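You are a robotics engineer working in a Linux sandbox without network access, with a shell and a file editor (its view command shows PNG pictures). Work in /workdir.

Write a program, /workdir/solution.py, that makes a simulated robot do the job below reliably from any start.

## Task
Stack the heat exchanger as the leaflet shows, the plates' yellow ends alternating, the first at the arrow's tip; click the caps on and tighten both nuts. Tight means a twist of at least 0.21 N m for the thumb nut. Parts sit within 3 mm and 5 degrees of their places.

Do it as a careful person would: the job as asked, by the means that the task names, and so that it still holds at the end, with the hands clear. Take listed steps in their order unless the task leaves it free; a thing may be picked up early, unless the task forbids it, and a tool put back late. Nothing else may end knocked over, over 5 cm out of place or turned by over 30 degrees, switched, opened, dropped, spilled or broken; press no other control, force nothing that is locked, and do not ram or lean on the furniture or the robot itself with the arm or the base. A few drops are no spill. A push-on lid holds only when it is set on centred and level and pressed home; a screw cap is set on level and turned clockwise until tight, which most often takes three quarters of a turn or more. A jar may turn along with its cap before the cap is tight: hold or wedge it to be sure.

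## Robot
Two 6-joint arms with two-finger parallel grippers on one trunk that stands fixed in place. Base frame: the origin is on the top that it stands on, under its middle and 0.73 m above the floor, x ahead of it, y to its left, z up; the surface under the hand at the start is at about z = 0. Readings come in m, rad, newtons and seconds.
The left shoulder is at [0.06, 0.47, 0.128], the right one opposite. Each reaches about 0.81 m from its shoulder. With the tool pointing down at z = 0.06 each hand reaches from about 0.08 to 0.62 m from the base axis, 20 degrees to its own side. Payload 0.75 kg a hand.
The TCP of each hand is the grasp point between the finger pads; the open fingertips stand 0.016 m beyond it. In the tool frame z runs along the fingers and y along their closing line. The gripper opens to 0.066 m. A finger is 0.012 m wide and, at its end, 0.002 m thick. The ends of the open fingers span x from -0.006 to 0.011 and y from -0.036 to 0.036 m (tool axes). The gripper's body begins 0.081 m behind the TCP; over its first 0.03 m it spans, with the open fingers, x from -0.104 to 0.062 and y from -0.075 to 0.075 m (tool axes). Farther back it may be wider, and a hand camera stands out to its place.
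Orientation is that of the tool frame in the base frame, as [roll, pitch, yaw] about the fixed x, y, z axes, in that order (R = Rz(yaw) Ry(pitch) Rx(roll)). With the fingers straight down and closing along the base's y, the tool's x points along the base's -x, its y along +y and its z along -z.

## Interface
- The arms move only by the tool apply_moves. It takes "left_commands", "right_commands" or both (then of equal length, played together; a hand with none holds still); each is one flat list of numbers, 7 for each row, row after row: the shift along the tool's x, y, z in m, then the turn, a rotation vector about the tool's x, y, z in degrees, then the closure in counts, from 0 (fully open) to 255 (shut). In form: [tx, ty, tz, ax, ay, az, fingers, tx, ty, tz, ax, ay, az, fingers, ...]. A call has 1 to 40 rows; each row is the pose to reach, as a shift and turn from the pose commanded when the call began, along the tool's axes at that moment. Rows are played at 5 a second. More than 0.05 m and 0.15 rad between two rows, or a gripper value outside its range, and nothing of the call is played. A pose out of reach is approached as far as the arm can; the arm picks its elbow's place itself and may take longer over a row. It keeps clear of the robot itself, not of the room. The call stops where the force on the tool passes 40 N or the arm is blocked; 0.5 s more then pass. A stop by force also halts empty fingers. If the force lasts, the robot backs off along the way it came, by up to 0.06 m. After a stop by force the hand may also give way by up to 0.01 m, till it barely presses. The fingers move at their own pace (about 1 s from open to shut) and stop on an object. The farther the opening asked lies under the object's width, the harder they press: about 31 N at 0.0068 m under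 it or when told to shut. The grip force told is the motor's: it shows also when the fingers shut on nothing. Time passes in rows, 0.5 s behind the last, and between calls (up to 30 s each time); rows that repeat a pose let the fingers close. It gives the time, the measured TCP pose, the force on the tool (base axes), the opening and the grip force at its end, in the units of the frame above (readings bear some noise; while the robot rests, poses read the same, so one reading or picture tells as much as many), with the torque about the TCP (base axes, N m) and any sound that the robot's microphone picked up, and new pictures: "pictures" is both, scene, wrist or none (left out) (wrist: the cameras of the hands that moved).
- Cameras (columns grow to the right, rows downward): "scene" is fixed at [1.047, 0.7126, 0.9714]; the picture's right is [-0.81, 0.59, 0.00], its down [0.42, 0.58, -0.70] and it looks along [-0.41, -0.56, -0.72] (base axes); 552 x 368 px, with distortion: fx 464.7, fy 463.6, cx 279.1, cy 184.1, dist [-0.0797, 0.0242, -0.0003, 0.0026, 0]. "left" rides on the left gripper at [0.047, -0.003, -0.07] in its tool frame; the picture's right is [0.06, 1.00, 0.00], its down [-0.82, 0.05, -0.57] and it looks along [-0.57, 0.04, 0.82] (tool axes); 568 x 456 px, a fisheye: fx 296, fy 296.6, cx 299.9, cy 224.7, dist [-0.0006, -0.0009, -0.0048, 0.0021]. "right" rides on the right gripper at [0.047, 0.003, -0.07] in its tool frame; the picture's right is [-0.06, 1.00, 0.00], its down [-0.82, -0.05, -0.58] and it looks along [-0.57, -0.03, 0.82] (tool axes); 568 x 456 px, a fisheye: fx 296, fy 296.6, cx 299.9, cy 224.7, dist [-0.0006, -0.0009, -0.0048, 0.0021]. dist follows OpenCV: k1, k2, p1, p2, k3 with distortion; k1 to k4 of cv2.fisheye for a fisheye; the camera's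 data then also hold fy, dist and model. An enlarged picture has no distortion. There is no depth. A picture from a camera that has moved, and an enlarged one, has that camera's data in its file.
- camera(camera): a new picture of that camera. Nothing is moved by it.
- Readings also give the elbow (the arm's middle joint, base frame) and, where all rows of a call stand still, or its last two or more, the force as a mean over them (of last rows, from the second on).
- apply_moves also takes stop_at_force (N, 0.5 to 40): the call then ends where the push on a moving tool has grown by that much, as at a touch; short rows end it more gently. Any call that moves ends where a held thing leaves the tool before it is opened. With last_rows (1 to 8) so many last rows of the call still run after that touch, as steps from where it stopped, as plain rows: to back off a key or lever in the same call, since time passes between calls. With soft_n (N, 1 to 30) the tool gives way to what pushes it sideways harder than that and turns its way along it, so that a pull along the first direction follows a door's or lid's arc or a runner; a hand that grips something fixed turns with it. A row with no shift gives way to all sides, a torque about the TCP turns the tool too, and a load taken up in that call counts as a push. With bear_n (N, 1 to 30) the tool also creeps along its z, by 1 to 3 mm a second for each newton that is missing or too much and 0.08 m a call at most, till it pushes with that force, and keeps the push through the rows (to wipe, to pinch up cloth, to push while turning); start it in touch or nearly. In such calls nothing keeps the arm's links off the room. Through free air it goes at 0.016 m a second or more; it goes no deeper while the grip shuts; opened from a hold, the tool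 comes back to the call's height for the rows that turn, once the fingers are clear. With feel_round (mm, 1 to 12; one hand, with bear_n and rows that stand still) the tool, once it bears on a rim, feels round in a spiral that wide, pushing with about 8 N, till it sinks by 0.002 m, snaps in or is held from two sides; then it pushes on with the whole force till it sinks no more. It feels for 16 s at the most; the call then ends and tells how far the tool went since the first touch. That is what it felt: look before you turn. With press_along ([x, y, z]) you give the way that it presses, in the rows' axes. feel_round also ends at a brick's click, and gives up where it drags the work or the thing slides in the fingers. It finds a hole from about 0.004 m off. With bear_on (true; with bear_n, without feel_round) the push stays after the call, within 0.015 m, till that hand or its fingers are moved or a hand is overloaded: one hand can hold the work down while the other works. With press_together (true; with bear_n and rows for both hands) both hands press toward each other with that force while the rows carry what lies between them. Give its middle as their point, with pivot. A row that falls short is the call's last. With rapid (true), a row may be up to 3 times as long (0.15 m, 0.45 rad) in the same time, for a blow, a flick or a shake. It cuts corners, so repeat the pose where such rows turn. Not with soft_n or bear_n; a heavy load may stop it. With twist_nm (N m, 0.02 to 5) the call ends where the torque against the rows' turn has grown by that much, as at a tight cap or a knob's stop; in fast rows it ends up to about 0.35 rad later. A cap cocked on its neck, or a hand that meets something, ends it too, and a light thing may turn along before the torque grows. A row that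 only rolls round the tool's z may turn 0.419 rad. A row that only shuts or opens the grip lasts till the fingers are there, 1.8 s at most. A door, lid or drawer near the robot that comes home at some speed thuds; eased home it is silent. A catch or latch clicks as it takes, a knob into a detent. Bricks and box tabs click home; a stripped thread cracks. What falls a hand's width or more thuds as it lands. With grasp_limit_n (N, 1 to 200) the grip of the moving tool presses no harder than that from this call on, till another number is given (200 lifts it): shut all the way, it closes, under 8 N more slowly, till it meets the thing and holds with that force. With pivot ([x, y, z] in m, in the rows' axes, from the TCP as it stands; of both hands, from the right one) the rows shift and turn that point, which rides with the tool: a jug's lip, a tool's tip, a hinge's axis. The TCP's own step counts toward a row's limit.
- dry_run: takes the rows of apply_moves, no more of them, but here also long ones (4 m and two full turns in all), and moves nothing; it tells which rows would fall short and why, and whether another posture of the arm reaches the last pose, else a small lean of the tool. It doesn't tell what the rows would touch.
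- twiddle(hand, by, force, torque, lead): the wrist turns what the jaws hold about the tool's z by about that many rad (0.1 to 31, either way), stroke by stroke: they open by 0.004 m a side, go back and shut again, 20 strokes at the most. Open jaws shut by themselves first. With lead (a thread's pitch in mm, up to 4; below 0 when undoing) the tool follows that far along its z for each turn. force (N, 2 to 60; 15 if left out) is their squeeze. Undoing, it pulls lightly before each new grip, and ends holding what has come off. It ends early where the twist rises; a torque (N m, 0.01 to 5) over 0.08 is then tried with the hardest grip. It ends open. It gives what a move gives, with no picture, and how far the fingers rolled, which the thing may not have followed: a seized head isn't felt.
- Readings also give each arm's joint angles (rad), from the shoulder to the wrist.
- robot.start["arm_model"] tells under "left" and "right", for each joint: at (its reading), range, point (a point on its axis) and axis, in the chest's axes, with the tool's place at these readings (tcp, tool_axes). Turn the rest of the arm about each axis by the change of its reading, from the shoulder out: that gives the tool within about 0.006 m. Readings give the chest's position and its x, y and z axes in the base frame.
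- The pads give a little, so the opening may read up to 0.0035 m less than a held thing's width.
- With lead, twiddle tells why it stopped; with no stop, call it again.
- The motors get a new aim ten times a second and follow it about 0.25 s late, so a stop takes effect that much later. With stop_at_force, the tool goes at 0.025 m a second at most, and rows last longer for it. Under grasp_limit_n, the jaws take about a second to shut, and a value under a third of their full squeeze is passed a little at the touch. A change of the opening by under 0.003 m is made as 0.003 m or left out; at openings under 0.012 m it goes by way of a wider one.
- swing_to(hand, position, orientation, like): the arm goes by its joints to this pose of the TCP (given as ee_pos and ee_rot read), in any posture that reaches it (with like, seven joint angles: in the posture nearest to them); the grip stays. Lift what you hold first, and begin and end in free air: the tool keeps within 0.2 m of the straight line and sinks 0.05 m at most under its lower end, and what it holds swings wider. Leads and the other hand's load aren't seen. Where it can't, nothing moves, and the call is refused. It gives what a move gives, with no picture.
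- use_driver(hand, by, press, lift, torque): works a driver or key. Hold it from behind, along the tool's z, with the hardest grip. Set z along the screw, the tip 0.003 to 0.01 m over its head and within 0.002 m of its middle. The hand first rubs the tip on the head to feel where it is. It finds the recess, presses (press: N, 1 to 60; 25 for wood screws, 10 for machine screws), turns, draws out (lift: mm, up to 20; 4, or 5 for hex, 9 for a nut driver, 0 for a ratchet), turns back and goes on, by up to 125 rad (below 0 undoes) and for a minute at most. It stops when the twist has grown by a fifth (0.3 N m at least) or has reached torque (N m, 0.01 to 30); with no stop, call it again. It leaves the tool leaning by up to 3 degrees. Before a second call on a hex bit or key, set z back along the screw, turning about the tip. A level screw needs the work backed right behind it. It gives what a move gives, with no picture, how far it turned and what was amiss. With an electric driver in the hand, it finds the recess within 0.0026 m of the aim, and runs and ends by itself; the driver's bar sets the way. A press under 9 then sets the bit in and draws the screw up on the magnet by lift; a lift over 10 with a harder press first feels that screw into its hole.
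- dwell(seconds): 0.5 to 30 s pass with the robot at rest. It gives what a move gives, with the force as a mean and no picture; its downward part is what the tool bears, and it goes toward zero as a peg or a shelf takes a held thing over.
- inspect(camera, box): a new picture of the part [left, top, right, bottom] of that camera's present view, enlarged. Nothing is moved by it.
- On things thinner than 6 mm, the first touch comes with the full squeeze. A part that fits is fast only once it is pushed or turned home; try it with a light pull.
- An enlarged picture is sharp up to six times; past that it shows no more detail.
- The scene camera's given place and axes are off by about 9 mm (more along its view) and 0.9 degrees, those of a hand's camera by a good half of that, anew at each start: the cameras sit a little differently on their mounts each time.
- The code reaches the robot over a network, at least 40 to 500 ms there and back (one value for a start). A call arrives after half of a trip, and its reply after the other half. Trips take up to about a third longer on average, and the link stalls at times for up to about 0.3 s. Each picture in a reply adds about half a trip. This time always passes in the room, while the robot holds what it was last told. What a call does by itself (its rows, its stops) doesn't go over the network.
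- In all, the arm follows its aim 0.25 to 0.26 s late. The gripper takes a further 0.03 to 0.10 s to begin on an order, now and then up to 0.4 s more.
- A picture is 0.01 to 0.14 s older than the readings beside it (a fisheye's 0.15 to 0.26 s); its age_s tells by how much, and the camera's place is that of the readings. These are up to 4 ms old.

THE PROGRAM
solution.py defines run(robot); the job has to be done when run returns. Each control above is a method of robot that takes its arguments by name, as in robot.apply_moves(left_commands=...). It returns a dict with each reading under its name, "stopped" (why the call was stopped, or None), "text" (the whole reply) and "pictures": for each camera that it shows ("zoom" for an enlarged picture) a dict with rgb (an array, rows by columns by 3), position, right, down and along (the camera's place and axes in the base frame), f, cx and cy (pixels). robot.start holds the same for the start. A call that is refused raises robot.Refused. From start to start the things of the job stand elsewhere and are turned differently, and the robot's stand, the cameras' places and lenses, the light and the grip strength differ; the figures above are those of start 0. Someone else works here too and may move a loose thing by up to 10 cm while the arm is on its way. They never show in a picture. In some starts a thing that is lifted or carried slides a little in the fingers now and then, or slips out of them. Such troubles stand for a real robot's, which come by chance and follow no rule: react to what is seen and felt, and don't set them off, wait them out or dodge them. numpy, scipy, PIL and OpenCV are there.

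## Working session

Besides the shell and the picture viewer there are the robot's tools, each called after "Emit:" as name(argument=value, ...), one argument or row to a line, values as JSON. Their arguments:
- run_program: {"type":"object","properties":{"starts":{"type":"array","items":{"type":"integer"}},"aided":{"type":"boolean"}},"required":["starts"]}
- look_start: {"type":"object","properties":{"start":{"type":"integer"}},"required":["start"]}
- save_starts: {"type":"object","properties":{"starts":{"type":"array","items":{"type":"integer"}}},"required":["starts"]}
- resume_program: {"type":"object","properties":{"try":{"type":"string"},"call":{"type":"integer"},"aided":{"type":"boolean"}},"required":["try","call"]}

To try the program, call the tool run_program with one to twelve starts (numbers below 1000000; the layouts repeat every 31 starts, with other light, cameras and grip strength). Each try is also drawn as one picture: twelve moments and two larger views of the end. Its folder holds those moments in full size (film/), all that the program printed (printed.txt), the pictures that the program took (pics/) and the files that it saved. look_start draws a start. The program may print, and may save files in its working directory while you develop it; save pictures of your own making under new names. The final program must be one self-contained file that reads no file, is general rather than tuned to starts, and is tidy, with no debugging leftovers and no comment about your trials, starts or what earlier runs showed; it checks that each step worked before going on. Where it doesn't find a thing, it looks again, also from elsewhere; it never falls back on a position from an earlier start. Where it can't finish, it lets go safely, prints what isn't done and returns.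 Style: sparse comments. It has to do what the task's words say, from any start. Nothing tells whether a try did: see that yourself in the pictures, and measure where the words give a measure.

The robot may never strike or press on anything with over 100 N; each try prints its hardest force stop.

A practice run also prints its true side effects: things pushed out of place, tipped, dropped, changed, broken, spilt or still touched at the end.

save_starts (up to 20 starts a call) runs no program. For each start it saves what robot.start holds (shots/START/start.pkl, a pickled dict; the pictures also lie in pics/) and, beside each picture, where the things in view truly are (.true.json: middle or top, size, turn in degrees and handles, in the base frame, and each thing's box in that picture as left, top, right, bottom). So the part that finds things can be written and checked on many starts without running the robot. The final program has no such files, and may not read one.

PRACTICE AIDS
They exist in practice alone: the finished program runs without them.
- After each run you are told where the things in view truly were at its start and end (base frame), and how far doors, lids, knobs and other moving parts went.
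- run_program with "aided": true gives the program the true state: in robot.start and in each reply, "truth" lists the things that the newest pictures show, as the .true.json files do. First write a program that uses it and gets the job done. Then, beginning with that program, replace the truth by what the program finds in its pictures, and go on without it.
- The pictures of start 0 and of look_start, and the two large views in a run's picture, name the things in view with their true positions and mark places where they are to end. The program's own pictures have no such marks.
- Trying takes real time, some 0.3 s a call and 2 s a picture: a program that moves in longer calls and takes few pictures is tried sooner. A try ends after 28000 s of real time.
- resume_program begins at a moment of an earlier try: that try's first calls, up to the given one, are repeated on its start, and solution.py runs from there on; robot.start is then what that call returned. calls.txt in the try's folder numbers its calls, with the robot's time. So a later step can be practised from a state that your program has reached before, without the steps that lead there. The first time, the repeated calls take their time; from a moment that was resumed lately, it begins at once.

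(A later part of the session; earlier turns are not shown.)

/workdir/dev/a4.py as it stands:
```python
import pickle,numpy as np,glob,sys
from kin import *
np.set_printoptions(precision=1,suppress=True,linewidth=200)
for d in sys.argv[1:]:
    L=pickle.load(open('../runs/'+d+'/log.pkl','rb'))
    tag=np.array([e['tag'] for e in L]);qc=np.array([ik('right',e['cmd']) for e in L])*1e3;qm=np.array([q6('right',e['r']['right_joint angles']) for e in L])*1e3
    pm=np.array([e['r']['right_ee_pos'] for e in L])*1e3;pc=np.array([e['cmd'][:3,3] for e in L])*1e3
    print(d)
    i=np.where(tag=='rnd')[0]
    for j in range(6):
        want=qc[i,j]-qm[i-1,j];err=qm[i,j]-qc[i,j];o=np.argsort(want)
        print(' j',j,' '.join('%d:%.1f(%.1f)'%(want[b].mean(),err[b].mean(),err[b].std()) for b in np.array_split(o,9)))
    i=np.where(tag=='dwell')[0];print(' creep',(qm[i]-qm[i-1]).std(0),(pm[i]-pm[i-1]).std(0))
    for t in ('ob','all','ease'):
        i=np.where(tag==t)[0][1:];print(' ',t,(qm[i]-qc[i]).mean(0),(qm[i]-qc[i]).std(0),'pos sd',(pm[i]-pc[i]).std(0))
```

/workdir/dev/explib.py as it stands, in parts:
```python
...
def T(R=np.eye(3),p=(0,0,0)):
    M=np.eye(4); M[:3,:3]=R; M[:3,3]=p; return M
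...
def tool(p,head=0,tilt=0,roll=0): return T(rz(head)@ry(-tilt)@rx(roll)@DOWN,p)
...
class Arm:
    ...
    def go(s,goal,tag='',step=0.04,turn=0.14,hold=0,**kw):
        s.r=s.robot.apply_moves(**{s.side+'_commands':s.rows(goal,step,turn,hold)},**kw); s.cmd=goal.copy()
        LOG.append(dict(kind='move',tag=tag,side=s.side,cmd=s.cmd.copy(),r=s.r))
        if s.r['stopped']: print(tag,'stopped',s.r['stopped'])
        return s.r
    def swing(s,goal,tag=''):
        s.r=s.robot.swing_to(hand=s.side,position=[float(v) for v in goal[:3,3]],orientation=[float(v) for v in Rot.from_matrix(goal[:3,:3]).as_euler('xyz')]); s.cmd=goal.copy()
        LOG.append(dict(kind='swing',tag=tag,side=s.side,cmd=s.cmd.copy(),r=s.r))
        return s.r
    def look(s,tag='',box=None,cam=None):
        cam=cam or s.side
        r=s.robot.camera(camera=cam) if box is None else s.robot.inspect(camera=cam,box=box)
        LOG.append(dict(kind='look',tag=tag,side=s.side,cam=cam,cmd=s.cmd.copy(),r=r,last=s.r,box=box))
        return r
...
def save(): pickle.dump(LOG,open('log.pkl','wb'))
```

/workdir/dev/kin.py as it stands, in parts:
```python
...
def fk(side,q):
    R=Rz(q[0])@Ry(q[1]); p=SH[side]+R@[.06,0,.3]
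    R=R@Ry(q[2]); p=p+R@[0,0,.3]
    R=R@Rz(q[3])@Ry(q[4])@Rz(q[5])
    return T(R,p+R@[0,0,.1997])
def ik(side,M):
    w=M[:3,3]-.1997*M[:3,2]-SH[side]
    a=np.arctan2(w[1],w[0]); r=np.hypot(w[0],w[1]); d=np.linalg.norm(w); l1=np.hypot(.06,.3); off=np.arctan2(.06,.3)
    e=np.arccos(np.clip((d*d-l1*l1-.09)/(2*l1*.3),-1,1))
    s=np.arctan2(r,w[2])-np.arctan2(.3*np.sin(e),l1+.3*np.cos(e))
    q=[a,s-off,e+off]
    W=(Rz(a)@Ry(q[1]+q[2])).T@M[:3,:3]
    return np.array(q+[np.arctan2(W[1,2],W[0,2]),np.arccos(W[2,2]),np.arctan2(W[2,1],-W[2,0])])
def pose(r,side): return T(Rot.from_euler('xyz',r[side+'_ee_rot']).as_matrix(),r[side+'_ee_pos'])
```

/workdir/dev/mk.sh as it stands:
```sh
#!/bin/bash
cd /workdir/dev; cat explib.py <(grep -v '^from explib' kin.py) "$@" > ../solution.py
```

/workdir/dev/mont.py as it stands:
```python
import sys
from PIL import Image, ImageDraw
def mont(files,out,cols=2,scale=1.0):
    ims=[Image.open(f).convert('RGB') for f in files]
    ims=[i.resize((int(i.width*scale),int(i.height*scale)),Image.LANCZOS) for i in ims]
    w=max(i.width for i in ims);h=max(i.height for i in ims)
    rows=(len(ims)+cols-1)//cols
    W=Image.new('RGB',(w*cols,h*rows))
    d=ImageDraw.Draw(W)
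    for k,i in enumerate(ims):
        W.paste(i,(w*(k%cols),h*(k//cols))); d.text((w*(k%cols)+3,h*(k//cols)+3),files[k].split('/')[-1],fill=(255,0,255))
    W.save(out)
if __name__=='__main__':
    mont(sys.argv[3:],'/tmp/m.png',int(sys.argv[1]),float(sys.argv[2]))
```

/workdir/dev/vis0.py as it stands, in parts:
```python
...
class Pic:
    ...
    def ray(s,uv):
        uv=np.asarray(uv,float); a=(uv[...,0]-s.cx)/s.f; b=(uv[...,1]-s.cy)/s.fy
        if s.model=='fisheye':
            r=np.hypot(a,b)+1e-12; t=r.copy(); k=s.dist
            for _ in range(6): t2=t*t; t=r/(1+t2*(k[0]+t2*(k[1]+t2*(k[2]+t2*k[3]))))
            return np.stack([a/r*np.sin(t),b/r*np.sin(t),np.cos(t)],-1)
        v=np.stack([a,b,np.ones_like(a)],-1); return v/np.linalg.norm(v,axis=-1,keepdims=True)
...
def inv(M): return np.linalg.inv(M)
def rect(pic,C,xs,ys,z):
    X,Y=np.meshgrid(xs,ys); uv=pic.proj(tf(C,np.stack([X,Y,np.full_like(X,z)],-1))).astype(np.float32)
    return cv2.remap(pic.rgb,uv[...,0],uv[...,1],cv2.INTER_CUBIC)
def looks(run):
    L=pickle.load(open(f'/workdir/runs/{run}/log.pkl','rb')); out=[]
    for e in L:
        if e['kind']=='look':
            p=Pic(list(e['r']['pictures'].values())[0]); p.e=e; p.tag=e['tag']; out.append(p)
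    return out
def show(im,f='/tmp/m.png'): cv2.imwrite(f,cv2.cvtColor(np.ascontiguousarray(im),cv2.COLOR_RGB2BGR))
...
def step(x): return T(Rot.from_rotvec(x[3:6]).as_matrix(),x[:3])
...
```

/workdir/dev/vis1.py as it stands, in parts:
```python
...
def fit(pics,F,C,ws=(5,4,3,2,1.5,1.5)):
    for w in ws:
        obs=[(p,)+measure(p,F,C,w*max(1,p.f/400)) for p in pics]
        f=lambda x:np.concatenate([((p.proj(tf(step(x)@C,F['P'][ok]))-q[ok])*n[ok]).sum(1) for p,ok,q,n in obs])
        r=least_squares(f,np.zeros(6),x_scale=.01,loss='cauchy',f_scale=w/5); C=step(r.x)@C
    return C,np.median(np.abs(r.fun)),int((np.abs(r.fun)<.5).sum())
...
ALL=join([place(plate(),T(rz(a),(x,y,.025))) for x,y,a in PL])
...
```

```bash
cd /workdir/dev; python3 a4.py 008_start0 008_start5 008_start9
```

```text
008_start0
 j 0 -22:3.9(1.4) -15:3.2(1.6) -9:3.6(2.6) -5:2.8(1.5) -1:1.4(1.3) 1:-1.0(1.9) 7:-1.1(2.0) 13:-1.0(1.3) 20:-1.5(1.5)
 j 1 -63:45.7(2.2) -51:45.1(3.4) -43:43.4(3.3) -34:34.9(1.9) -25:24.7(2.6) -14:14.3(4.8) -3:6.3(2.1) 3:4.5(3.5) 14:4.8(3.2)
 j 2 -36:14.3(4.3) -23:16.2(3.9) -16:14.5(2.8) -12:9.8(1.9) -7:7.7(1.9) -3:4.0(2.2) 3:1.2(4.9) 10:2.5(4.6) 18:1.5(3.8)
 j 3 -33:0.7(2.9) -13:-1.4(1.6) -6:-1.6(1.8) -1:-1.4(1.5) 2:-1.2(1.6) 8:-4.5(1.5) 17:-5.2(2.3) 24:-6.5(2.3) 32:-6.6(1.6)
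 j 4 -33:4.6(4.5) -19:4.3(2.9) -11:0.7(2.9) -4:-0.4(3.6) 2:-1.5(1.4) 9:-4.5(4.4) 15:-5.8(3.1) 20:-4.3(3.9) 28:-3.9(3.0)
 j 5 -34:3.6(2.4) -16:2.3(2.6) -8:3.4(3.6) -3:2.1(1.6) 1:-1.2(1.9) 4:-2.7(1.4) 10:-3.3(2.9) 19:-4.8(2.6) 32:-4.9(3.0)
 creep [0.8 1.2 1.5 0.8 1.4 0. ] [0.3 0.3 0.5]
  ob [ 1.8 32.1  7.5 -1.7  3.2  3.4] [0.5 3.8 2.8 2.1 3.2 2. ] pos sd [0.6 0.7 2.5]
  all [ 4.3  4.4  3.8 -1.4  0.1  2.9] [2.1 5.2 7.7 2.7 5.  3.5] pos sd [1.1 0.9 1.2]
  ease [ 2.8  3.5  5.3 -0.4 -0.7  1.7] [1.4 3.  3.4 2.1 2.8 2.8] pos sd [0.6 0.5 1.3]
008_start5
 j 0 -21:3.5(1.2) -15:3.3(1.7) -9:4.1(1.4) -4:3.0(1.3) -1:1.7(1.2) 2:-1.3(0.4) 7:-2.0(1.6) 13:-1.8(0.9) 20:-2.4(1.5)
 j 1 -62:46.7(2.0) -50:45.8(2.4) -41:41.2(3.3) -33:32.9(2.4) -25:25.5(2.7) -14:14.6(3.6) -4:5.4(1.8) 2:3.9(2.3) 14:3.4(3.1)
 j 2 -32:14.5(5.4) -23:15.4(3.9) -17:13.4(2.9) -13:11.0(2.9) -6:6.4(2.4) 0:3.1(2.1) 3:2.7(4.1) 9:0.1(3.3) 17:0.7(3.6)
 j 3 -33:1.4(2.0) -14:-0.4(2.1) -6:-1.9(2.1) -1:-0.8(1.2) 2:-3.2(1.9) 10:-5.5(1.8) 16:-6.2(2.7) 24:-5.5(1.6) 33:-5.8(2.4)
 j 4 -31:6.1(2.8) -18:4.9(2.8) -12:2.6(3.8) -5:1.7(2.6) 2:-0.6(2.4) 8:-4.7(3.1) 12:-4.4(2.7) 18:-2.1(2.9) 28:-6.4(3.0)
 j 5 -34:5.3(2.8) -16:5.1(2.6) -10:1.5(2.6) -3:1.2(2.5) 0:-0.1(1.9) 6:-3.1(2.4) 11:-4.2(2.5) 20:-5.1(2.1) 31:-5.6(2.7)
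 creep [0.9 1.1 1.7 0.8 1.4 0.9] [0.4 0.3 0.6]
  ob [ 1.2 31.7  8.5 -1.5  4.6  4.5] [1.  3.3 2.  2.1 3.8 2.4] pos sd [0.5 0.6 1.9]
  all [ 4.5  2.6  3.3 -1.7  1.   3.8] [1.4 2.2 4.4 2.4 3.5 2.6] pos sd [0.6 0.6 0.5]
  ease [ 3.7  2.7  4.3 -1.   0.   4.3] [1.2 1.8 2.6 2.3 2.6 2.4] pos sd [0.4 0.4 0.7]
008_start9
 j 0 -22:4.0(1.1) -15:4.3(1.5) -11:4.2(1.9) -5:3.5(1.8) -1:1.8(0.7) 1:-0.3(1.4) 6:-2.0(1.6) 12:-0.4(1.4) 19:0.1(1.7)
 j 1 -62:47.1(3.9) -51:47.2(2.2) -41:41.5(2.2) -34:34.9(2.3) -24:24.7(2.5) -14:14.4(4.3) -4:5.5(2.3) 1:3.2(3.0) 16:2.6(3.8)
 j 2 -36:18.6(6.1) -25:18.4(4.1) -18:14.7(2.9) -11:11.6(3.3) -8:6.2(3.3) -3:3.8(2.1) 2:3.0(5.7) 8:1.1(4.5) 18:-0.0(4.8)
 j 3 -33:-0.0(1.6) -13:-0.3(2.1) -6:-0.6(2.5) -2:-1.8(1.8) 1:-3.6(2.4) 9:-5.5(2.1) 18:-6.6(2.9) 25:-6.2(2.0) 34:-5.8(1.1)
 j 4 -34:4.1(4.5) -20:3.6(3.6) -11:2.3(5.1) -4:0.7(4.2) 3:-1.7(3.8) 9:-4.5(4.5) 14:-3.8(4.3) 20:-5.6(4.9) 29:-5.1(3.4)
 j 5 -36:4.2(3.3) -17:3.7(2.9) -9:1.8(3.1) -4:1.4(2.1) 0:0.7(2.2) 3:-2.1(2.0) 9:-3.0(1.8) 20:-2.5(2.5) 32:-1.9(1.8)
 creep [0.7 1.3 1.4 0.9 1.8 1. ] [0.3 0.3 0.6]
  ob [ 1.5 33.5  9.1 -1.3  2.5  4.2] [1.  4.2 3.2 2.6 4.3 2.4] pos sd [0.6 0.8 2.2]
  all [ 3.5  3.2  3.7 -1.2 -0.2  2.4] [2.6 4.2 7.8 1.9 5.7 3.2] pos sd [1.2 1.  1.5]
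  ease [ 3.2  1.9  5.6  0.  -0.9  2.2] [2.1 1.7 3.1 2.3 2.7 3.2] pos sd [0.6 0.7 0.8]
```

```bash
cd /workdir/dev; cat > a5.py <<'EOF'
from vis1 import *
np.set_printoptions(precision=2,suppress=True,linewidth=200)
P=looks('006_start0');CC={}
def best(p):
    b=None
    for a in (-1,0,1):
      for c in (-1,0,1):
        for d in (-2,-1,0,1,2):
            r=fit([p],ALL,step(np.array([0,0,0,d*.02,a*.025,0]))@inv(p.T)@T(p=(c*.005,0,0)),(6,4,3,2,1.5))
            if b is None or r[2]>b[2]:b=r
    return b
for i in (0,3,11,13,20,22):
    c,e,n=best(P[i]);E=inv(c);p=P[i];CC[i]=c
    print(i,e,n,(E[:3,3]-p.T[:3,3])*1000,np.degrees(Rot.from_matrix(E[:3,:3]@p.T[:3,:3].T).as_rotvec()))
pickle.dump(CC,open('/tmp/CC.pkl','wb'))
EOF
time python3 a5.py; python3 -c "
from vis1 import *
P=looks('006_start0');CC=pickle.load(open('/tmp/CC.pkl','rb'))
ys=np.arange(-.1,.1,.000125)+.03; xs=np.arange(-.045,.045,.000125)+.415
im=[]
for k,c in ((12,11),(23,22)):
    C=inv(P[k].T)@P[c].T@CC[c]
    a=rect(P[k],C,xs,ys,.024).transpose(1,0,2).copy()
    a[:8,::80]=255;a[40::80,:8]=255;im.append(a)
show(cv2.resize(np.vstack(im),None,fx=.75,fy=.75,interpolation=cv2.INTER_AREA))
"
```

```text
0 0.14073378619892607 912 [ 4.    1.96 -4.21] [ 0.73 -1.23  0.03]
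3 0.12409121865499319 701 [ 3.82  2.2  -3.7 ] [ 0.95 -1.12  0.15]
11 0.2318207314448869 551 [-0.85  7.87 -2.75] [ 0.51 -1.07 -0.04]
13 0.15120697540283728 440 [ 3.89  2.54 -4.28] [ 0.55 -1.31 -0.03]
20 0.29085469755624566 453 [1.9  2.96 5.71] [-2.7  -1.8  -0.53]
22 0.2819498022030297 339 [ 2.18 -0.55  4.34] [-3.01 -0.47 -0.64]
real	0m21.679s
user	0m21.140s
sys	0m0.624s
```

View /tmp/m.png

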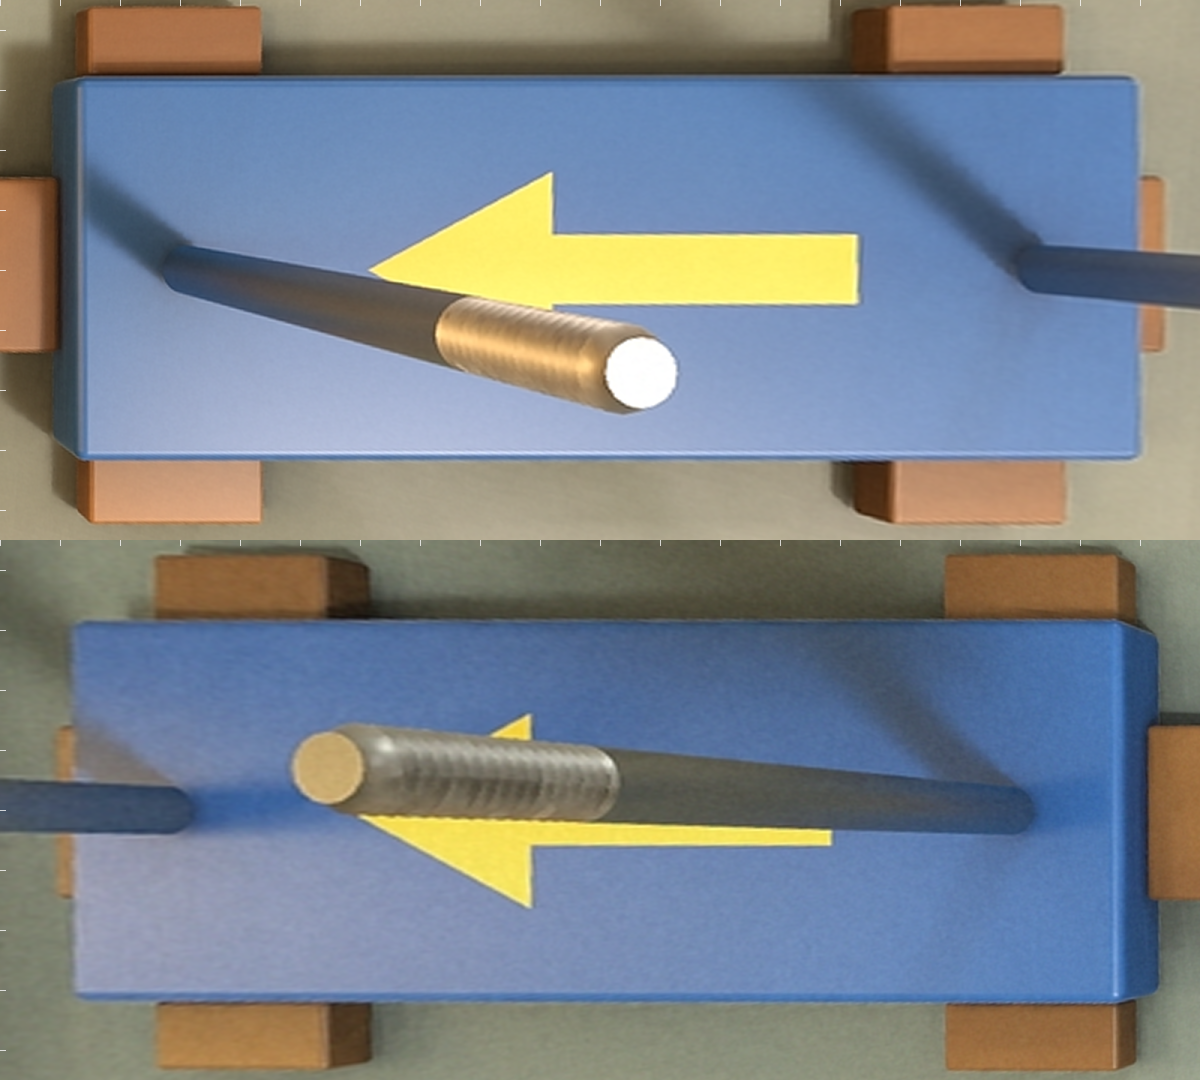

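```bash
cd /workdir/dev; python3 -c "
from vis1 import *
np.set_printoptions(precision=4,suppress=True,linewidth=200)
P=looks('006_start0');CC=pickle.load(open('/tmp/CC.pkl','rb'))
for c,(u,v),y in ((11,(642,373),-.04),(22,(328,767-540),.1)):
    o=inv(CC[c])[:3,3];g=np.array([.37+v/6000,-.07+u/6000,.024]);t=(y-o[1])/(g[1]-o[1]);print(o,o+t*(g-o),'dia',70/6*t)
im=[]
ys=np.arange(-.1,.1,.0002)+.13; xs=np.arange(-.04,.04,.0002)+.58
for z in (.031,.045):
    a=rect(P[20],CC[20],xs,ys,z).transpose(1,0,2).copy()
    b=rect(P[21],inv(P[21].T)@P[20].T@CC[20],xs,ys,z).transpose(1,0,2).copy(); a[:,120:880]=b[:,120:880]
    a[:8,::50]=255;a[::50,:8]=255;im.append(a)
a=rect(P[22],CC[22],xs,ys,.031).transpose(1,0,2).copy();im.append(a)
show(np.vstack(im));print(inv(CC[20])[:3,3],inv(CC[22])[:3,3])
"
```

```text
[ 0.3958 -0.122   0.2114] [ 0.4145 -0.04    0.1148] dia 6.017731212963328
[0.4236 0.2163 0.2077] [0.4157 0.1    0.1155] dia 5.858917911079477
[0.5491 0.2602 0.1545] [0.4236 0.2163 0.2077]
```

View /tmp/m.png

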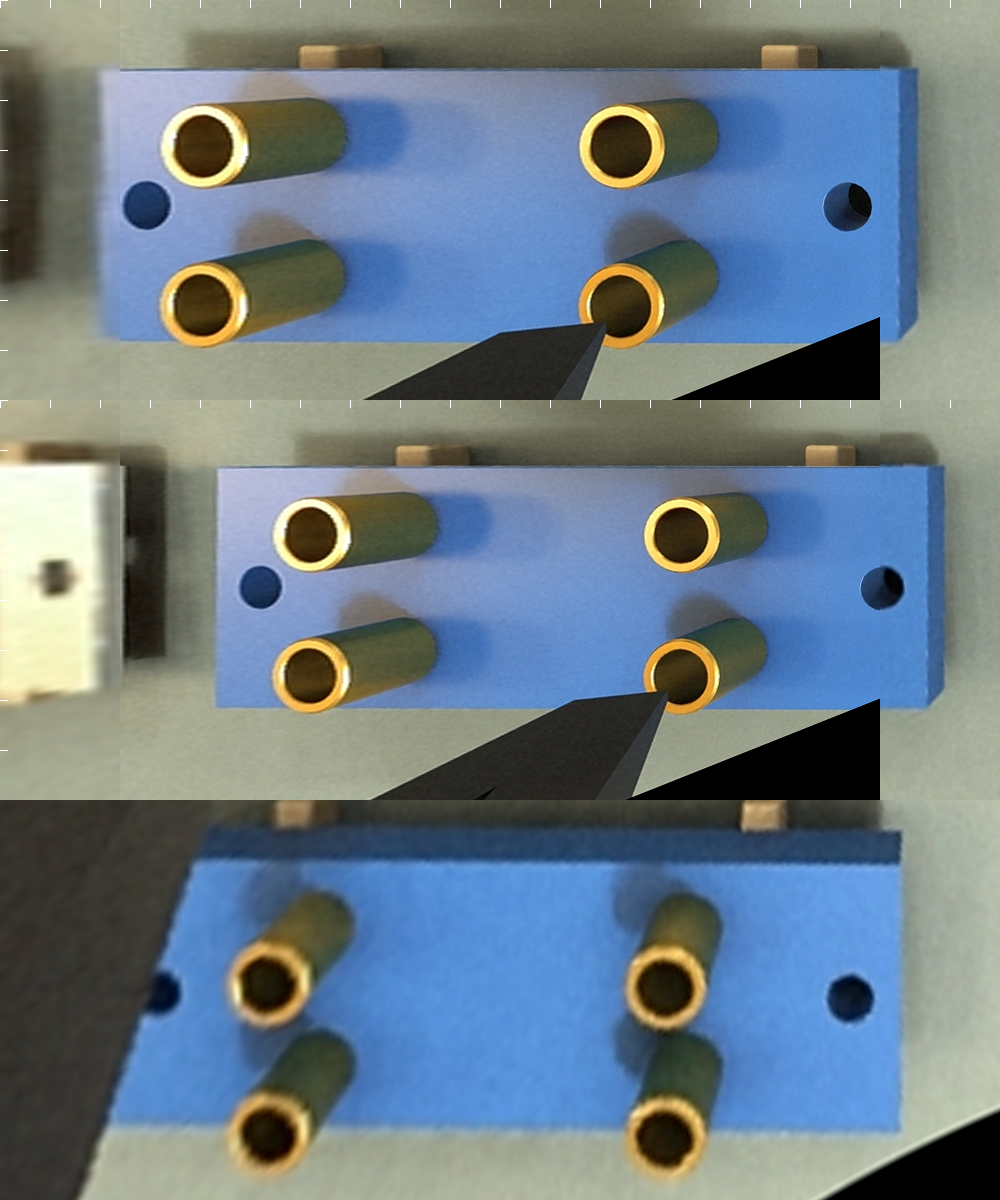

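```bash
cd /workdir/dev; python3 -c "
from vis1 import *
from kin import *
np.set_printoptions(precision=4,suppress=True,linewidth=200)
P=looks('006_start0')
M=np.array([[-0.06003,-0.81723,-0.57317,0.04806],[0.9982,-0.04908,-0.03457,0.00271],[0.00012,-0.57422,0.8187,-0.07052],[0,0,0,1]])
for p in (P[9],P[10],P[8],P[6]): print((inv(pose(p.e['last'],'right'))@p.T)[:3].ravel())
for name,MM in (('nom',M),('cal',M@step(np.array([0.14,2.21,5.74,3.8,3.02,7.95])*1e-3))):
  print(name,MM[:3,3])
  for k,uv,y in ((9,(283,243),-.033),(9,(322,380),-.033),(10,(230,189),.033),(10,(206,329),.033),(9,(185,478),-.033),(10,(344,410),.033),(9,(262,243),-.035)):
    d=MM[:3,:3]@P[k].ray(uv);o=MM[:3,3];print(k,uv,(o+d*(y-o[1])/d[1])*1000)
"
python3 - <<'EOF'
import json,glob
for s in (0,1,2,5,9):
    import pickle,numpy as np,sys
    sys.path.insert(0,'/workdir/dev')
    from vis0 import *; from kin import pose
    d=pickle.load(open(f'/workdir/shots/{s}/start.pkl','rb'))
    for side in ('left','right'):
        print(s,side,np.round((inv(pose(d,side))@Pic(d['pictures'][side]).T)[:3].ravel(),4))
EOF
```

```text
[-0.0608 -0.8169 -0.5736  0.0481  0.9981 -0.0488 -0.0364  0.0023  0.0017 -0.5747  0.8183 -0.0706]
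[-0.0608 -0.8169 -0.5735  0.048   0.9981 -0.0488 -0.0364  0.0023  0.0017 -0.5746  0.8184 -0.0706]
[-0.0604 -0.8176 -0.5727  0.0479  0.9982 -0.049  -0.0352  0.0022  0.0007 -0.5738  0.819  -0.0707]
[-0.0593 -0.8169 -0.5738  0.0482  0.9982 -0.0485 -0.0341  0.002   0.     -0.5748  0.8183 -0.0705]
nom [ 0.0481  0.0027 -0.0705]
9 (283, 243) [ 13.4469 -33.      13.2406]
9 (322, 380) [  3.5244 -33.      13.0277]
10 (230, 189) [14.1141 33.     11.8114]
10 (206, 329) [ 4.1079 33.     12.042 ]
9 (185, 478) [  9.1437 -33.      -7.7721]
10 (344, 410) [10.3521 33.     -9.4165]
9 (262, 243) [ 12.919  -35.      14.7174]
cal [ 0.043   0.0025 -0.0671]
9 (283, 243) [  8.526  -33.      17.7063]
9 (322, 380) [ -1.4138 -33.      17.4087]
10 (230, 189) [ 9.436  33.     14.4179]
10 (206, 329) [-0.5472 33.     14.8027]
9 (185, 478) [  4.3076 -33.      -3.7671]
10 (344, 410) [ 5.4261 33.     -6.2711]
9 (262, 243) [  8.0154 -35.      19.1941]
0 left [ 5.970e-02 -8.176e-01 -5.726e-01  4.670e-02  9.982e-01  4.870e-02
  3.460e-02 -2.100e-03 -4.000e-04 -5.737e-01  8.191e-01 -7.030e-02]
0 right [-0.0599 -0.8166 -0.5741  0.0484  0.9982 -0.049  -0.0344  0.0025 -0.
 -0.5751  0.8181 -0.0704]
1 left [ 6.120e-02 -8.167e-01 -5.739e-01  4.780e-02  9.981e-01  5.030e-02
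  3.480e-02 -1.900e-03  4.000e-04 -5.749e-01  8.182e-01 -7.010e-02]
1 right [-5.820e-02 -8.156e-01 -5.757e-01  4.750e-02  9.983e-01 -4.790e-02
 -3.300e-02  1.900e-03 -7.000e-04 -5.766e-01  8.170e-01 -7.040e-02]
2 left [ 0.0589 -0.8164 -0.5745  0.0467  0.9983  0.049   0.0327 -0.0026  0.0015
 -0.5755  0.8178 -0.07  ]
2 right [-6.040e-02 -8.163e-01 -5.745e-01  4.780e-02  9.982e-01 -4.940e-02
 -3.470e-02  3.500e-03 -1.000e-04 -5.755e-01  8.178e-01 -7.030e-02]
5 left [ 0.0595 -0.8162 -0.5746  0.0478  0.9982  0.048   0.0353 -0.0021 -0.0012
 -0.5757  0.8177 -0.0697]
5 right [-5.880e-02 -8.167e-01 -5.741e-01  4.710e-02  9.983e-01 -4.860e-02
 -3.310e-02  1.700e-03 -9.000e-04 -5.751e-01  8.181e-01 -7.030e-02]
9 left [ 5.990e-02 -8.169e-01 -5.737e-01  4.790e-02  9.982e-01  4.910e-02
  3.430e-02 -3.100e-03  1.000e-04 -5.747e-01  8.184e-01 -7.010e-02]
9 right [-6.030e-02 -8.175e-01 -5.728e-01  4.650e-02  9.982e-01 -4.940e-02
 -3.470e-02  2.500e-03  1.000e-04 -5.738e-01  8.190e-01 -7.020e-02]
```

```bash
cd /workdir; cat > dev/e4.py <<'EOF'
def run(robot):
    R=Arm(robot,'right'); L=Arm(robot,'left')
    R.swing(tool((0.47,-0.04,0.21),-30,0),'a')
    L.swing(tool((0.43,0.25,0.17),-90,45),'b')
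    for g in (0,150):
        R.grip=g; R.go(tool((0.47,-0.04,0.21),0,0),'x',hold=6)
        L.look('x',box=[170,90,430,350])
    R.go(tool((0.47,-0.04,0.21),90,0),'y',hold=2); L.look('y',box=[170,90,430,350])
    R.grip=0; R.go(tool((0.47,-0.04,0.21),90,0),'y',hold=6); L.look('y',box=[170,90,430,350])
    L.look('y',cam='scene')
    save()
EOF
dev/mk.sh e4.py
```

```text
(no output)
```

Emit:
run_program(
  starts=[17],
)

```text
start 17: the program crashed; ended at 0 s after 1 calls; force stops 0; side effects: none; picture: runs/009_start17/film.png
truly, at the start (base frame, m): chevron plate middle [0.415, -0.13, 0.023], turned 180.0 degrees; chevron plate middle [0.415, -0.213, 0.023], turned 180.0 degrees; chevron plate middle [0.415, -0.296, 0.023], turned 0.0 degrees; chevron plate middle [0.415, -0.379, 0.023], turned 180.0 degrees; chevron plate middle [0.415, 0.19, 0.023], turned 0.0 degrees; chevron plate middle [0.415, 0.273, 0.023], turned 180.0 degrees; chevron plate middle [0.415, 0.356, 0.023], turned 0.0 degrees; chevron plate middle [0.415, 0.439, 0.023], turned 0.0 degrees; chevron plate middle [0.58, -0.07, 0.023], turned 90.0 degrees; cover plate middle [0.58, 0.13, 0.033], turned 90.0 degrees; spacer sleeve middle [0.555, -0.21, 0.025], turned 90.0 degrees; spacer sleeve middle [0.555, -0.265, 0.025], turned 90.0 degrees; thumb nut middle [0.555, -0.325, 0.019], turned 90.0 degrees; thumb nut middle [0.617, -0.325, 0.019], turned 90.0 degrees; port cap middle [0.55, 0.27, 0.021], turned 90.0 degrees; port cap middle [0.55, 0.325, 0.021], turned 90.0 degrees
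truly, at the end (base frame, m): chevron plate middle [0.415, -0.13, 0.023], turned 180.0 degrees; chevron plate middle [0.415, -0.213, 0.023], turned 180.0 degrees; chevron plate middle [0.415, -0.296, 0.023], turned 0.0 degrees; chevron plate middle [0.415, -0.379, 0.023], turned 180.0 degrees; chevron plate middle [0.415, 0.19, 0.023], turned 0.0 degrees; chevron plate middle [0.415, 0.273, 0.023], turned 180.0 degrees; chevron plate middle [0.415, 0.356, 0.023], turned 0.0 degrees; chevron plate middle [0.415, 0.439, 0.023], turned 0.0 degrees; chevron plate middle [0.58, -0.07, 0.023], turned 90.0 degrees; cover plate middle [0.58, 0.13, 0.033], turned 90.0 degrees; spacer sleeve middle [0.555, -0.21, 0.025], turned 90.0 degrees; spacer sleeve middle [0.555, -0.265, 0.025], turned 90.0 degrees; thumb nut middle [0.555, -0.325, 0.019], turned 90.0 degrees; thumb nut middle [0.617, -0.325, 0.019], turned 90.0 degrees; port cap middle [0.55, 0.27, 0.021], turned 90.0 degrees; port cap middle [0.55, 0.325, 0.021], turned 90.0 degrees
Traceback (most recent call last):
  File "solution.py", line 63, in run
    R.swing(tool((0.47,-0.04,0.21),-30,0),'a')
    ~~~~~~~^^^^^^^^^^^^^^^^^^^^^^^^^^^^^^^^^^^
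  File "solution.py", line 27, in swing
    s.r=s.robot.swing_to(hand=s.side,position=[float(v) for v in goal[:3,3]],orientation=[float(v) for v in Rot.from_matrix(goal[:3,:3]).as_euler('xyz')]); s.cmd=goal.copy()
        ~~~~~~~~~~~~~~~~^^^^^^^^^^^^^^^^^^^^^^^^^^^^^^^^^^^^^^^^^^^^^^^^^^^^^^^^^^^^^^^^^^^^^^^^^^^^^^^^^^^^^^^^^^^^^^^^^^^^^^^^^^^^^^^^^^^^^^^^^^^^^^^^^^
Refused: it found no way there; nothing moved
```

```bash
cd /workdir; d=$(ls -d runs/* | tail -1); python3 dev/mont.py 3 1 $d/pics/*zoom.png $(ls $d/pics/*scene.png | tail -1)
```

```text
Traceback (most recent call last):
  File "/workdir/dev/mont.py", line 14, in <module>
    mont(sys.argv[3:],'/tmp/m.png',int(sys.argv[1]),float(sys.argv[2]))
    ~~~~^^^^^^^^^^^^^^^^^^^^^^^^^^^^^^^^^^^^^^^^^^^^^^^^^^^^^^^^^^^^^^^
  File "/workdir/dev/mont.py", line 4, in mont
    ims=[Image.open(f).convert('RGB') for f in files]
         ~~~~~~~~~~^^^
FileNotFoundError: [Errno 2] No such file or directory: 'runs/009_start17/pics/*zoom.png'
```

View /tmp/m.png

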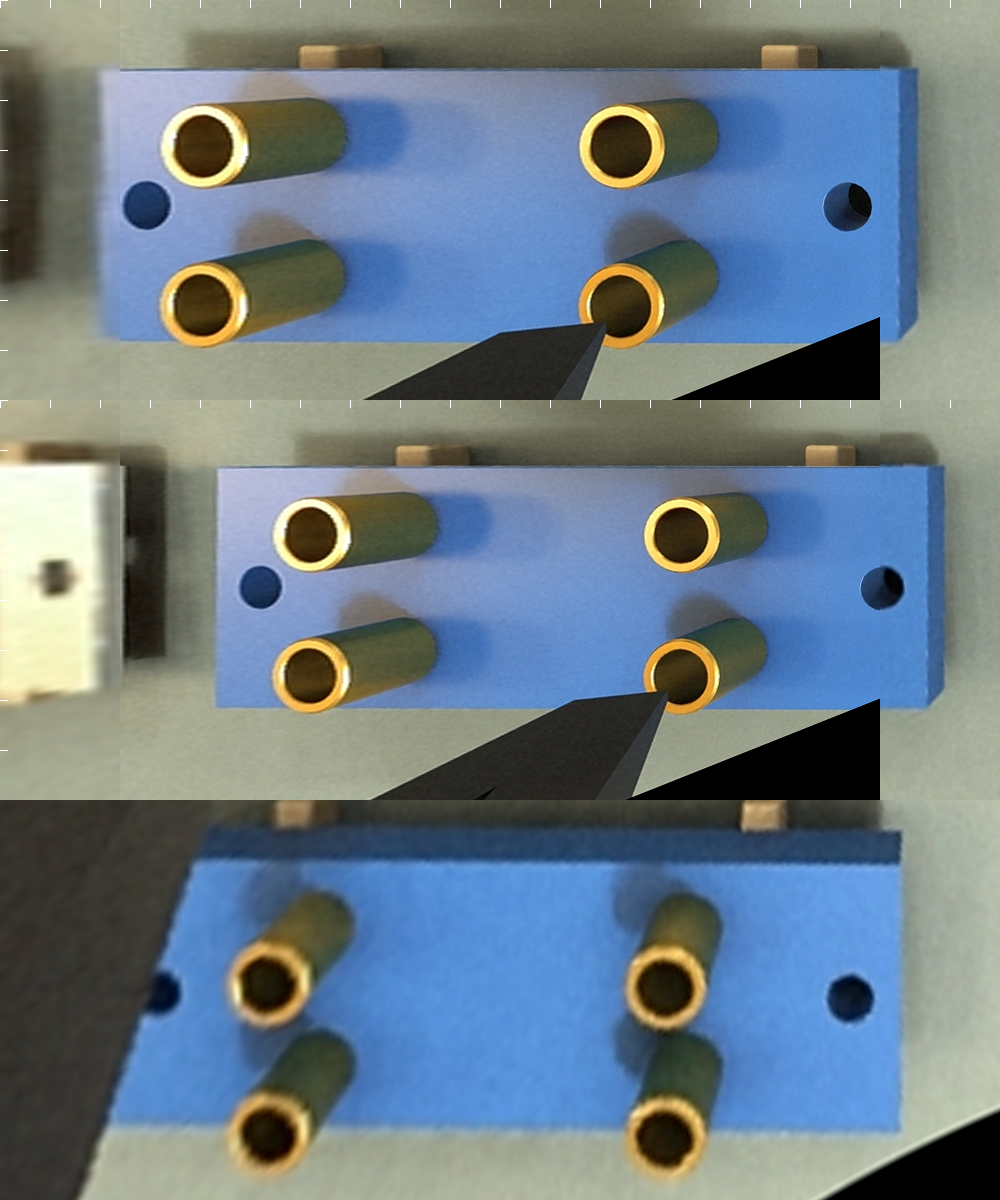

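```bash
cd /workdir; cat > dev/e4.py <<'EOF'
def run(robot):
    R=Arm(robot,'right'); L=Arm(robot,'left')
    R.swing(tool((0.41,-0.11,0.17),0,0),'a')
    L.swing(tool((0.41,0.12,0.21),-90,50),'b')
    box=[205,90,395,280]
    L.look('x',box=box); L.look('x')
    R.go(tool((0.41,-0.11,0.17),90,0),'y',hold=2); L.look('y',box=box)
    R.grip=150; R.go(R.cmd,'y',hold=6); L.look('y',box=box)
    R.go(tool((0.41,-0.11,0.17),0,0),'y',hold=2); L.look('x',box=box)
    R.go(tool((0.41,-0.11,0.17),180,0),'y',hold=2); L.look('x',box=box)
    save()
EOF
dev/mk.sh e4.py
```

```text
(no output)
```

Emit:
run_program(
  starts=[0],
)

```text
start 0: the program ran to its end; ended at 20 s after 12 calls; force stops 0; side effects: none; picture: runs/010_start0/film.png
truly, at the start (base frame, m): chevron plate middle [0.415, -0.13, 0.023], turned 180.0 degrees; chevron plate middle [0.415, -0.213, 0.023], turned 180.0 degrees; chevron plate middle [0.415, -0.296, 0.023], turned 0.0 degrees; chevron plate middle [0.415, -0.379, 0.023], turned 180.0 degrees; chevron plate middle [0.415, 0.19, 0.023], turned 0.0 degrees; chevron plate middle [0.415, 0.273, 0.023], turned 180.0 degrees; chevron plate middle [0.415, 0.356, 0.023], turned 0.0 degrees; chevron plate middle [0.415, 0.439, 0.023], turned 0.0 degrees; chevron plate middle [0.58, -0.07, 0.023], turned 90.0 degrees; cover plate middle [0.58, 0.13, 0.033], turned 90.0 degrees; spacer sleeve middle [0.555, -0.21, 0.025], turned 90.0 degrees; spacer sleeve middle [0.555, -0.265, 0.025], turned 90.0 degrees; thumb nut middle [0.555, -0.325, 0.019], turned 90.0 degrees; thumb nut middle [0.617, -0.325, 0.019], turned 90.0 degrees; port cap middle [0.55, 0.27, 0.021], turned 90.0 degrees; port cap middle [0.55, 0.325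, 0.021], turned 90.0 degrees
truly, at the end (base frame, m): chevron plate middle [0.415, -0.13, 0.023], turned 180.0 degrees; chevron plate middle [0.415, -0.213, 0.023], turned 180.0 degrees; chevron plate middle [0.415, -0.296, 0.023], turned 0.0 degrees; chevron plate middle [0.415, -0.379, 0.023], turned 180.0 degrees; chevron plate middle [0.415, 0.19, 0.023], turned 0.0 degrees; chevron plate middle [0.415, 0.273, 0.023], turned 180.0 degrees; chevron plate middle [0.415, 0.356, 0.023], turned 0.0 degrees; chevron plate middle [0.415, 0.439, 0.023], turned 0.0 degrees; chevron plate middle [0.58, -0.07, 0.023], turned 90.0 degrees; cover plate middle [0.58, 0.13, 0.033], turned 90.0 degrees; spacer sleeve middle [0.555, -0.21, 0.025], turned 90.0 degrees; spacer sleeve middle [0.555, -0.265, 0.025], turned 90.0 degrees; thumb nut middle [0.555, -0.325, 0.019], turned 90.0 degrees; thumb nut middle [0.617, -0.325, 0.019], turned 90.0 degrees; port cap middle [0.55, 0.27, 0.021], turned 90.0 degrees; port cap middle [0.55, 0.325, 0.021], turned 90.0 degrees
```

```bash
cd /workdir; d=$(ls -d runs/* | tail -1); rm /tmp/m.png; python3 dev/mont.py 3 1 $d/pics/*zoom.png $(ls $d/pics/*left.png | tail -1)
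```

```text
(no output)
```

View /tmp/m.png

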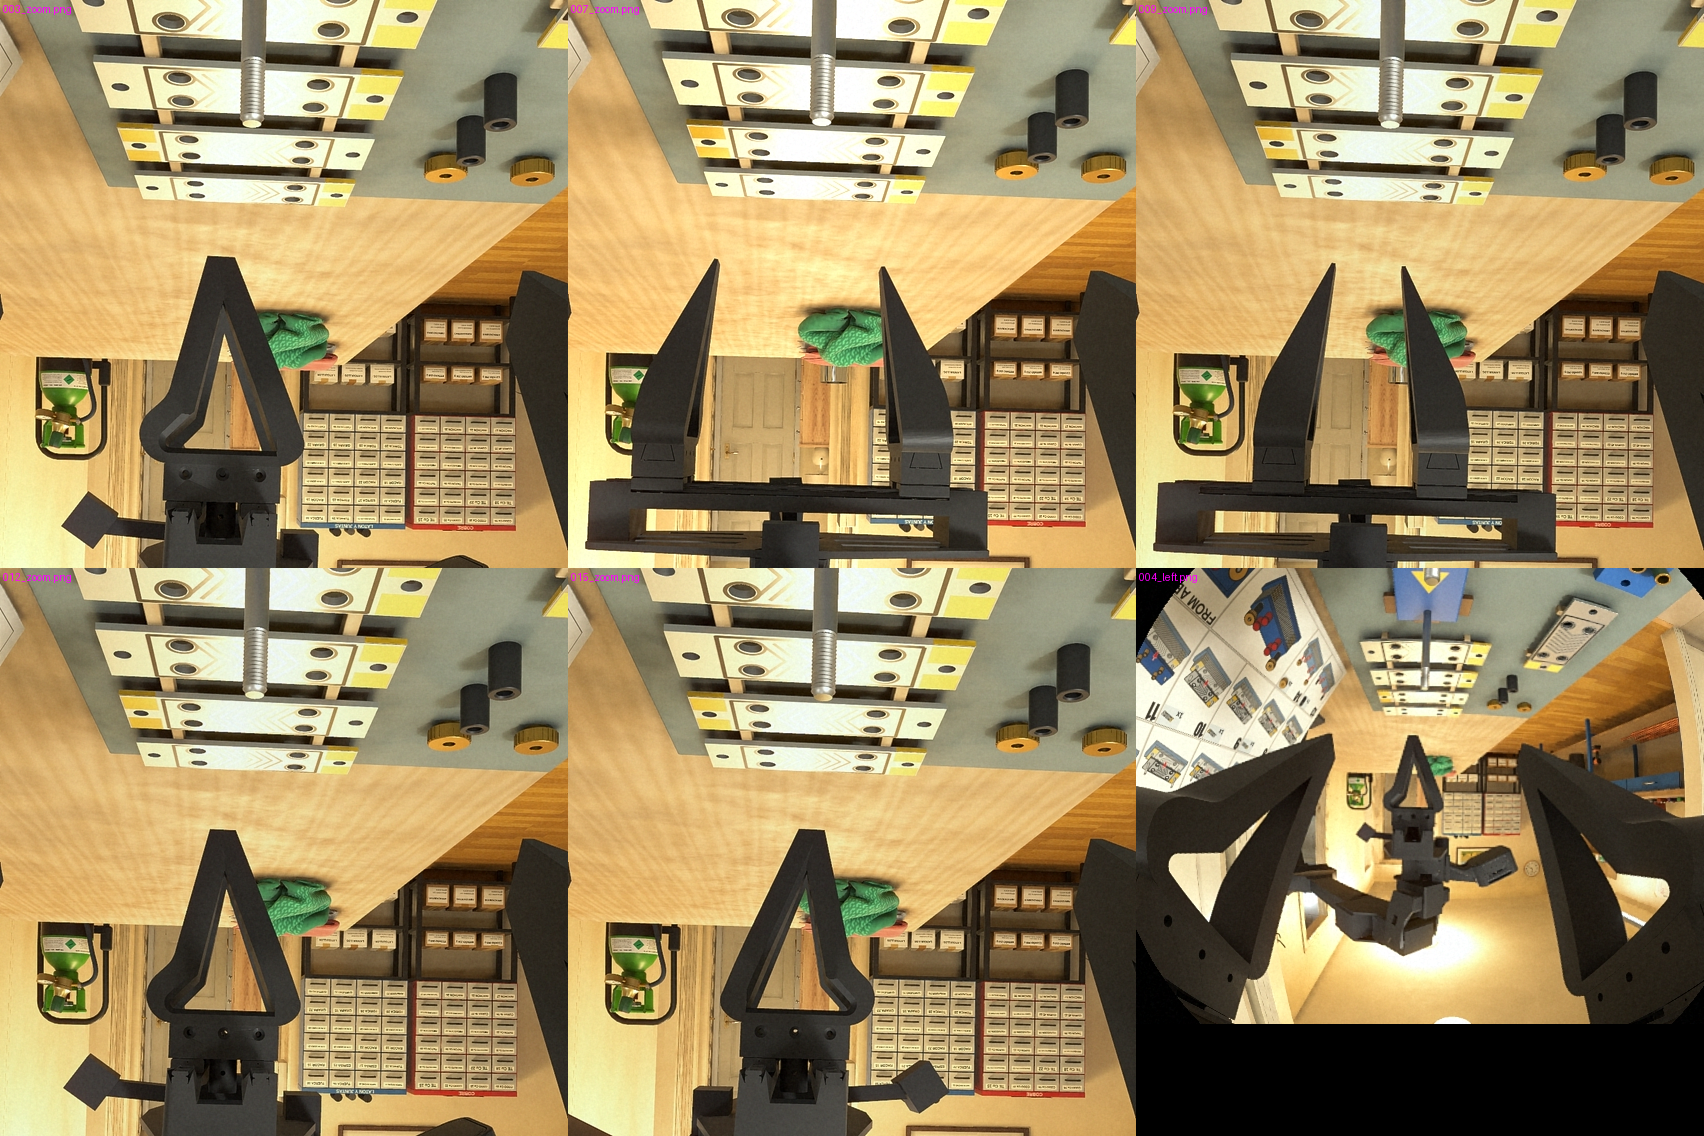

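```bash
cd /workdir/dev; cat > a6.py <<'EOF'
from vis1 import *
from kin import *
np.set_printoptions(precision=3,suppress=True,linewidth=200)
def jac(s,q):
    F=fk(s,q);J=np.zeros((6,6))
    for j in range(6):
        G=fk(s,q+np.eye(6)[j]*1e-6);J[:3,j]=(G[:3,3]-F[:3,3])*1e6;J[3:,j]=Rot.from_matrix(G[:3,:3]@F[:3,:3].T).as_rotvec()*1e6
    return J
for run in ('008_start0','008_start5','007_start0'):
    L=[e for e in pickle.load(open(f'../runs/{run}/log.pkl','rb')) if e['kind']=='move']
    E=[];Tq=[]
    for e in L:
        r=e['r'];q=ik('right',pose(r,'right'));E.append(q-ik('right',e['cmd']));Tq.append(jac('right',q).T@np.r_[r.get('right_mean force',r['right_contact_force']),r['right_torque']])
    E=np.array(E);Tq=np.array(Tq);E[:,5]=(E[:,5]+np.pi)%(2*np.pi)-np.pi
    print(run,[ '%.0f c%.1f r%.2f'%(np.polyfit(E[:,j],Tq[:,j],1)[0],-1e3*np.polyfit(E[:,j],Tq[:,j],1)[1]/np.polyfit(E[:,j],Tq[:,j],1)[0],np.corrcoef(E[:,j],Tq[:,j])[0,1]) for j in range(6)])
d=pickle.load(open('../shots/0/start.pkl','rb'));p=Pic(d['pictures']['scene'])
import json
z=json.load(open('../runs/004_start0/pics/001_zoom.json'));z['rgb']=np.zeros((9,9,3),np.uint8);z=Pic(z)
def hit(uv,ax,v):
    r=z.T[:3,:3]@z.ray(uv);return z.T[:3,3]+r*(v-z.T[ax,3])/r[ax]
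a=hit((99,208),2,0);b=hit((335,385),2,0);print(a,b,hit((467,163),1,b[1]),hit((433,324),2,0))
P=looks('006_start0')
S=pickle.load(open('/tmp/CC.pkl','rb'))
E=inv(P[13].T)@inv(S[13]);c=fit([P[15]],ALL,inv(P[15].T@E),(5,4,3,2));print(c[1:],(inv(c[0])-P[15].T)[:3,3])
im=[]
for k,x,y,zs in ((16,.555,-.325,(.026,.012)),(14,.555,-.21,(.038,.012))):
    C=inv(P[k].T@E)
    for zz in zs: im.append(rect(P[k],C,np.arange(-.02,.02,.0001)+x,np.arange(-.02,.02,.0001)+y,zz))
E=inv(P[20].T)@inv(S[20]);C=inv(P[19].T@E)
im2=[rect(P[19],C,np.arange(-.02,.02,.0001)+.55,np.arange(-.02,.02,.0001)+.27,zz) for zz in (.03,.012)]+[rect(P[18],inv(P[18].T@E),np.arange(-.08,.08,.0004)+.58,np.arange(-.08,.08,.0004)+.32,.03),rect(P[15],inv(P[15].T@inv(P[13].T)@inv(S[13])),np.arange(-.2,.2,.001)+.5,np.arange(-.2,.2,.001)-.3,.012)]
a=np.vstack([np.hstack(im),np.hstack(im2)]);a[:6,::50]=255;a[::50,:6]=255;show(a)
EOF
python3 a6.py
```

```text
008_start0 ['27 c1.9 r0.25', '18 c20.1 r0.55', '54 c11.7 r0.42', '9 c-4.1 r0.26', '25 c1.6 r0.22', '2 c-1.3 r0.34']
008_start5 ['15 c3.1 r0.13', '21 c20.8 r0.56', '94 c10.5 r0.65', '10 c-3.3 r0.24', '26 c2.8 r0.21', '2 c-0.4 r0.32']
007_start0 ['18 c-0.8 r0.17', '-5 c71.2 r-0.20', '115 c5.0 r0.75', '7 c-2.0 r0.21', '-68 c-0.5 r-0.39', '2 c0.9 r0.27']
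[ 0.281 -0.258 -0.   ] [0.259 0.168 0.   ] [0.126 0.168 0.259] [0.087 0.166 0.   ]
(np.float64(nan), 0) [ 0.128 -0.287  0.279]
numpy/_core/fromnumeric.py:3860: RuntimeWarning: Mean of empty slice.
  return _methods._mean(a, axis=axis, dtype=dtype,
numpy/_core/_methods.py:144: RuntimeWarning: invalid value encountered in scalar divide
  ret = ret.dtype.type(ret / rcount)
```

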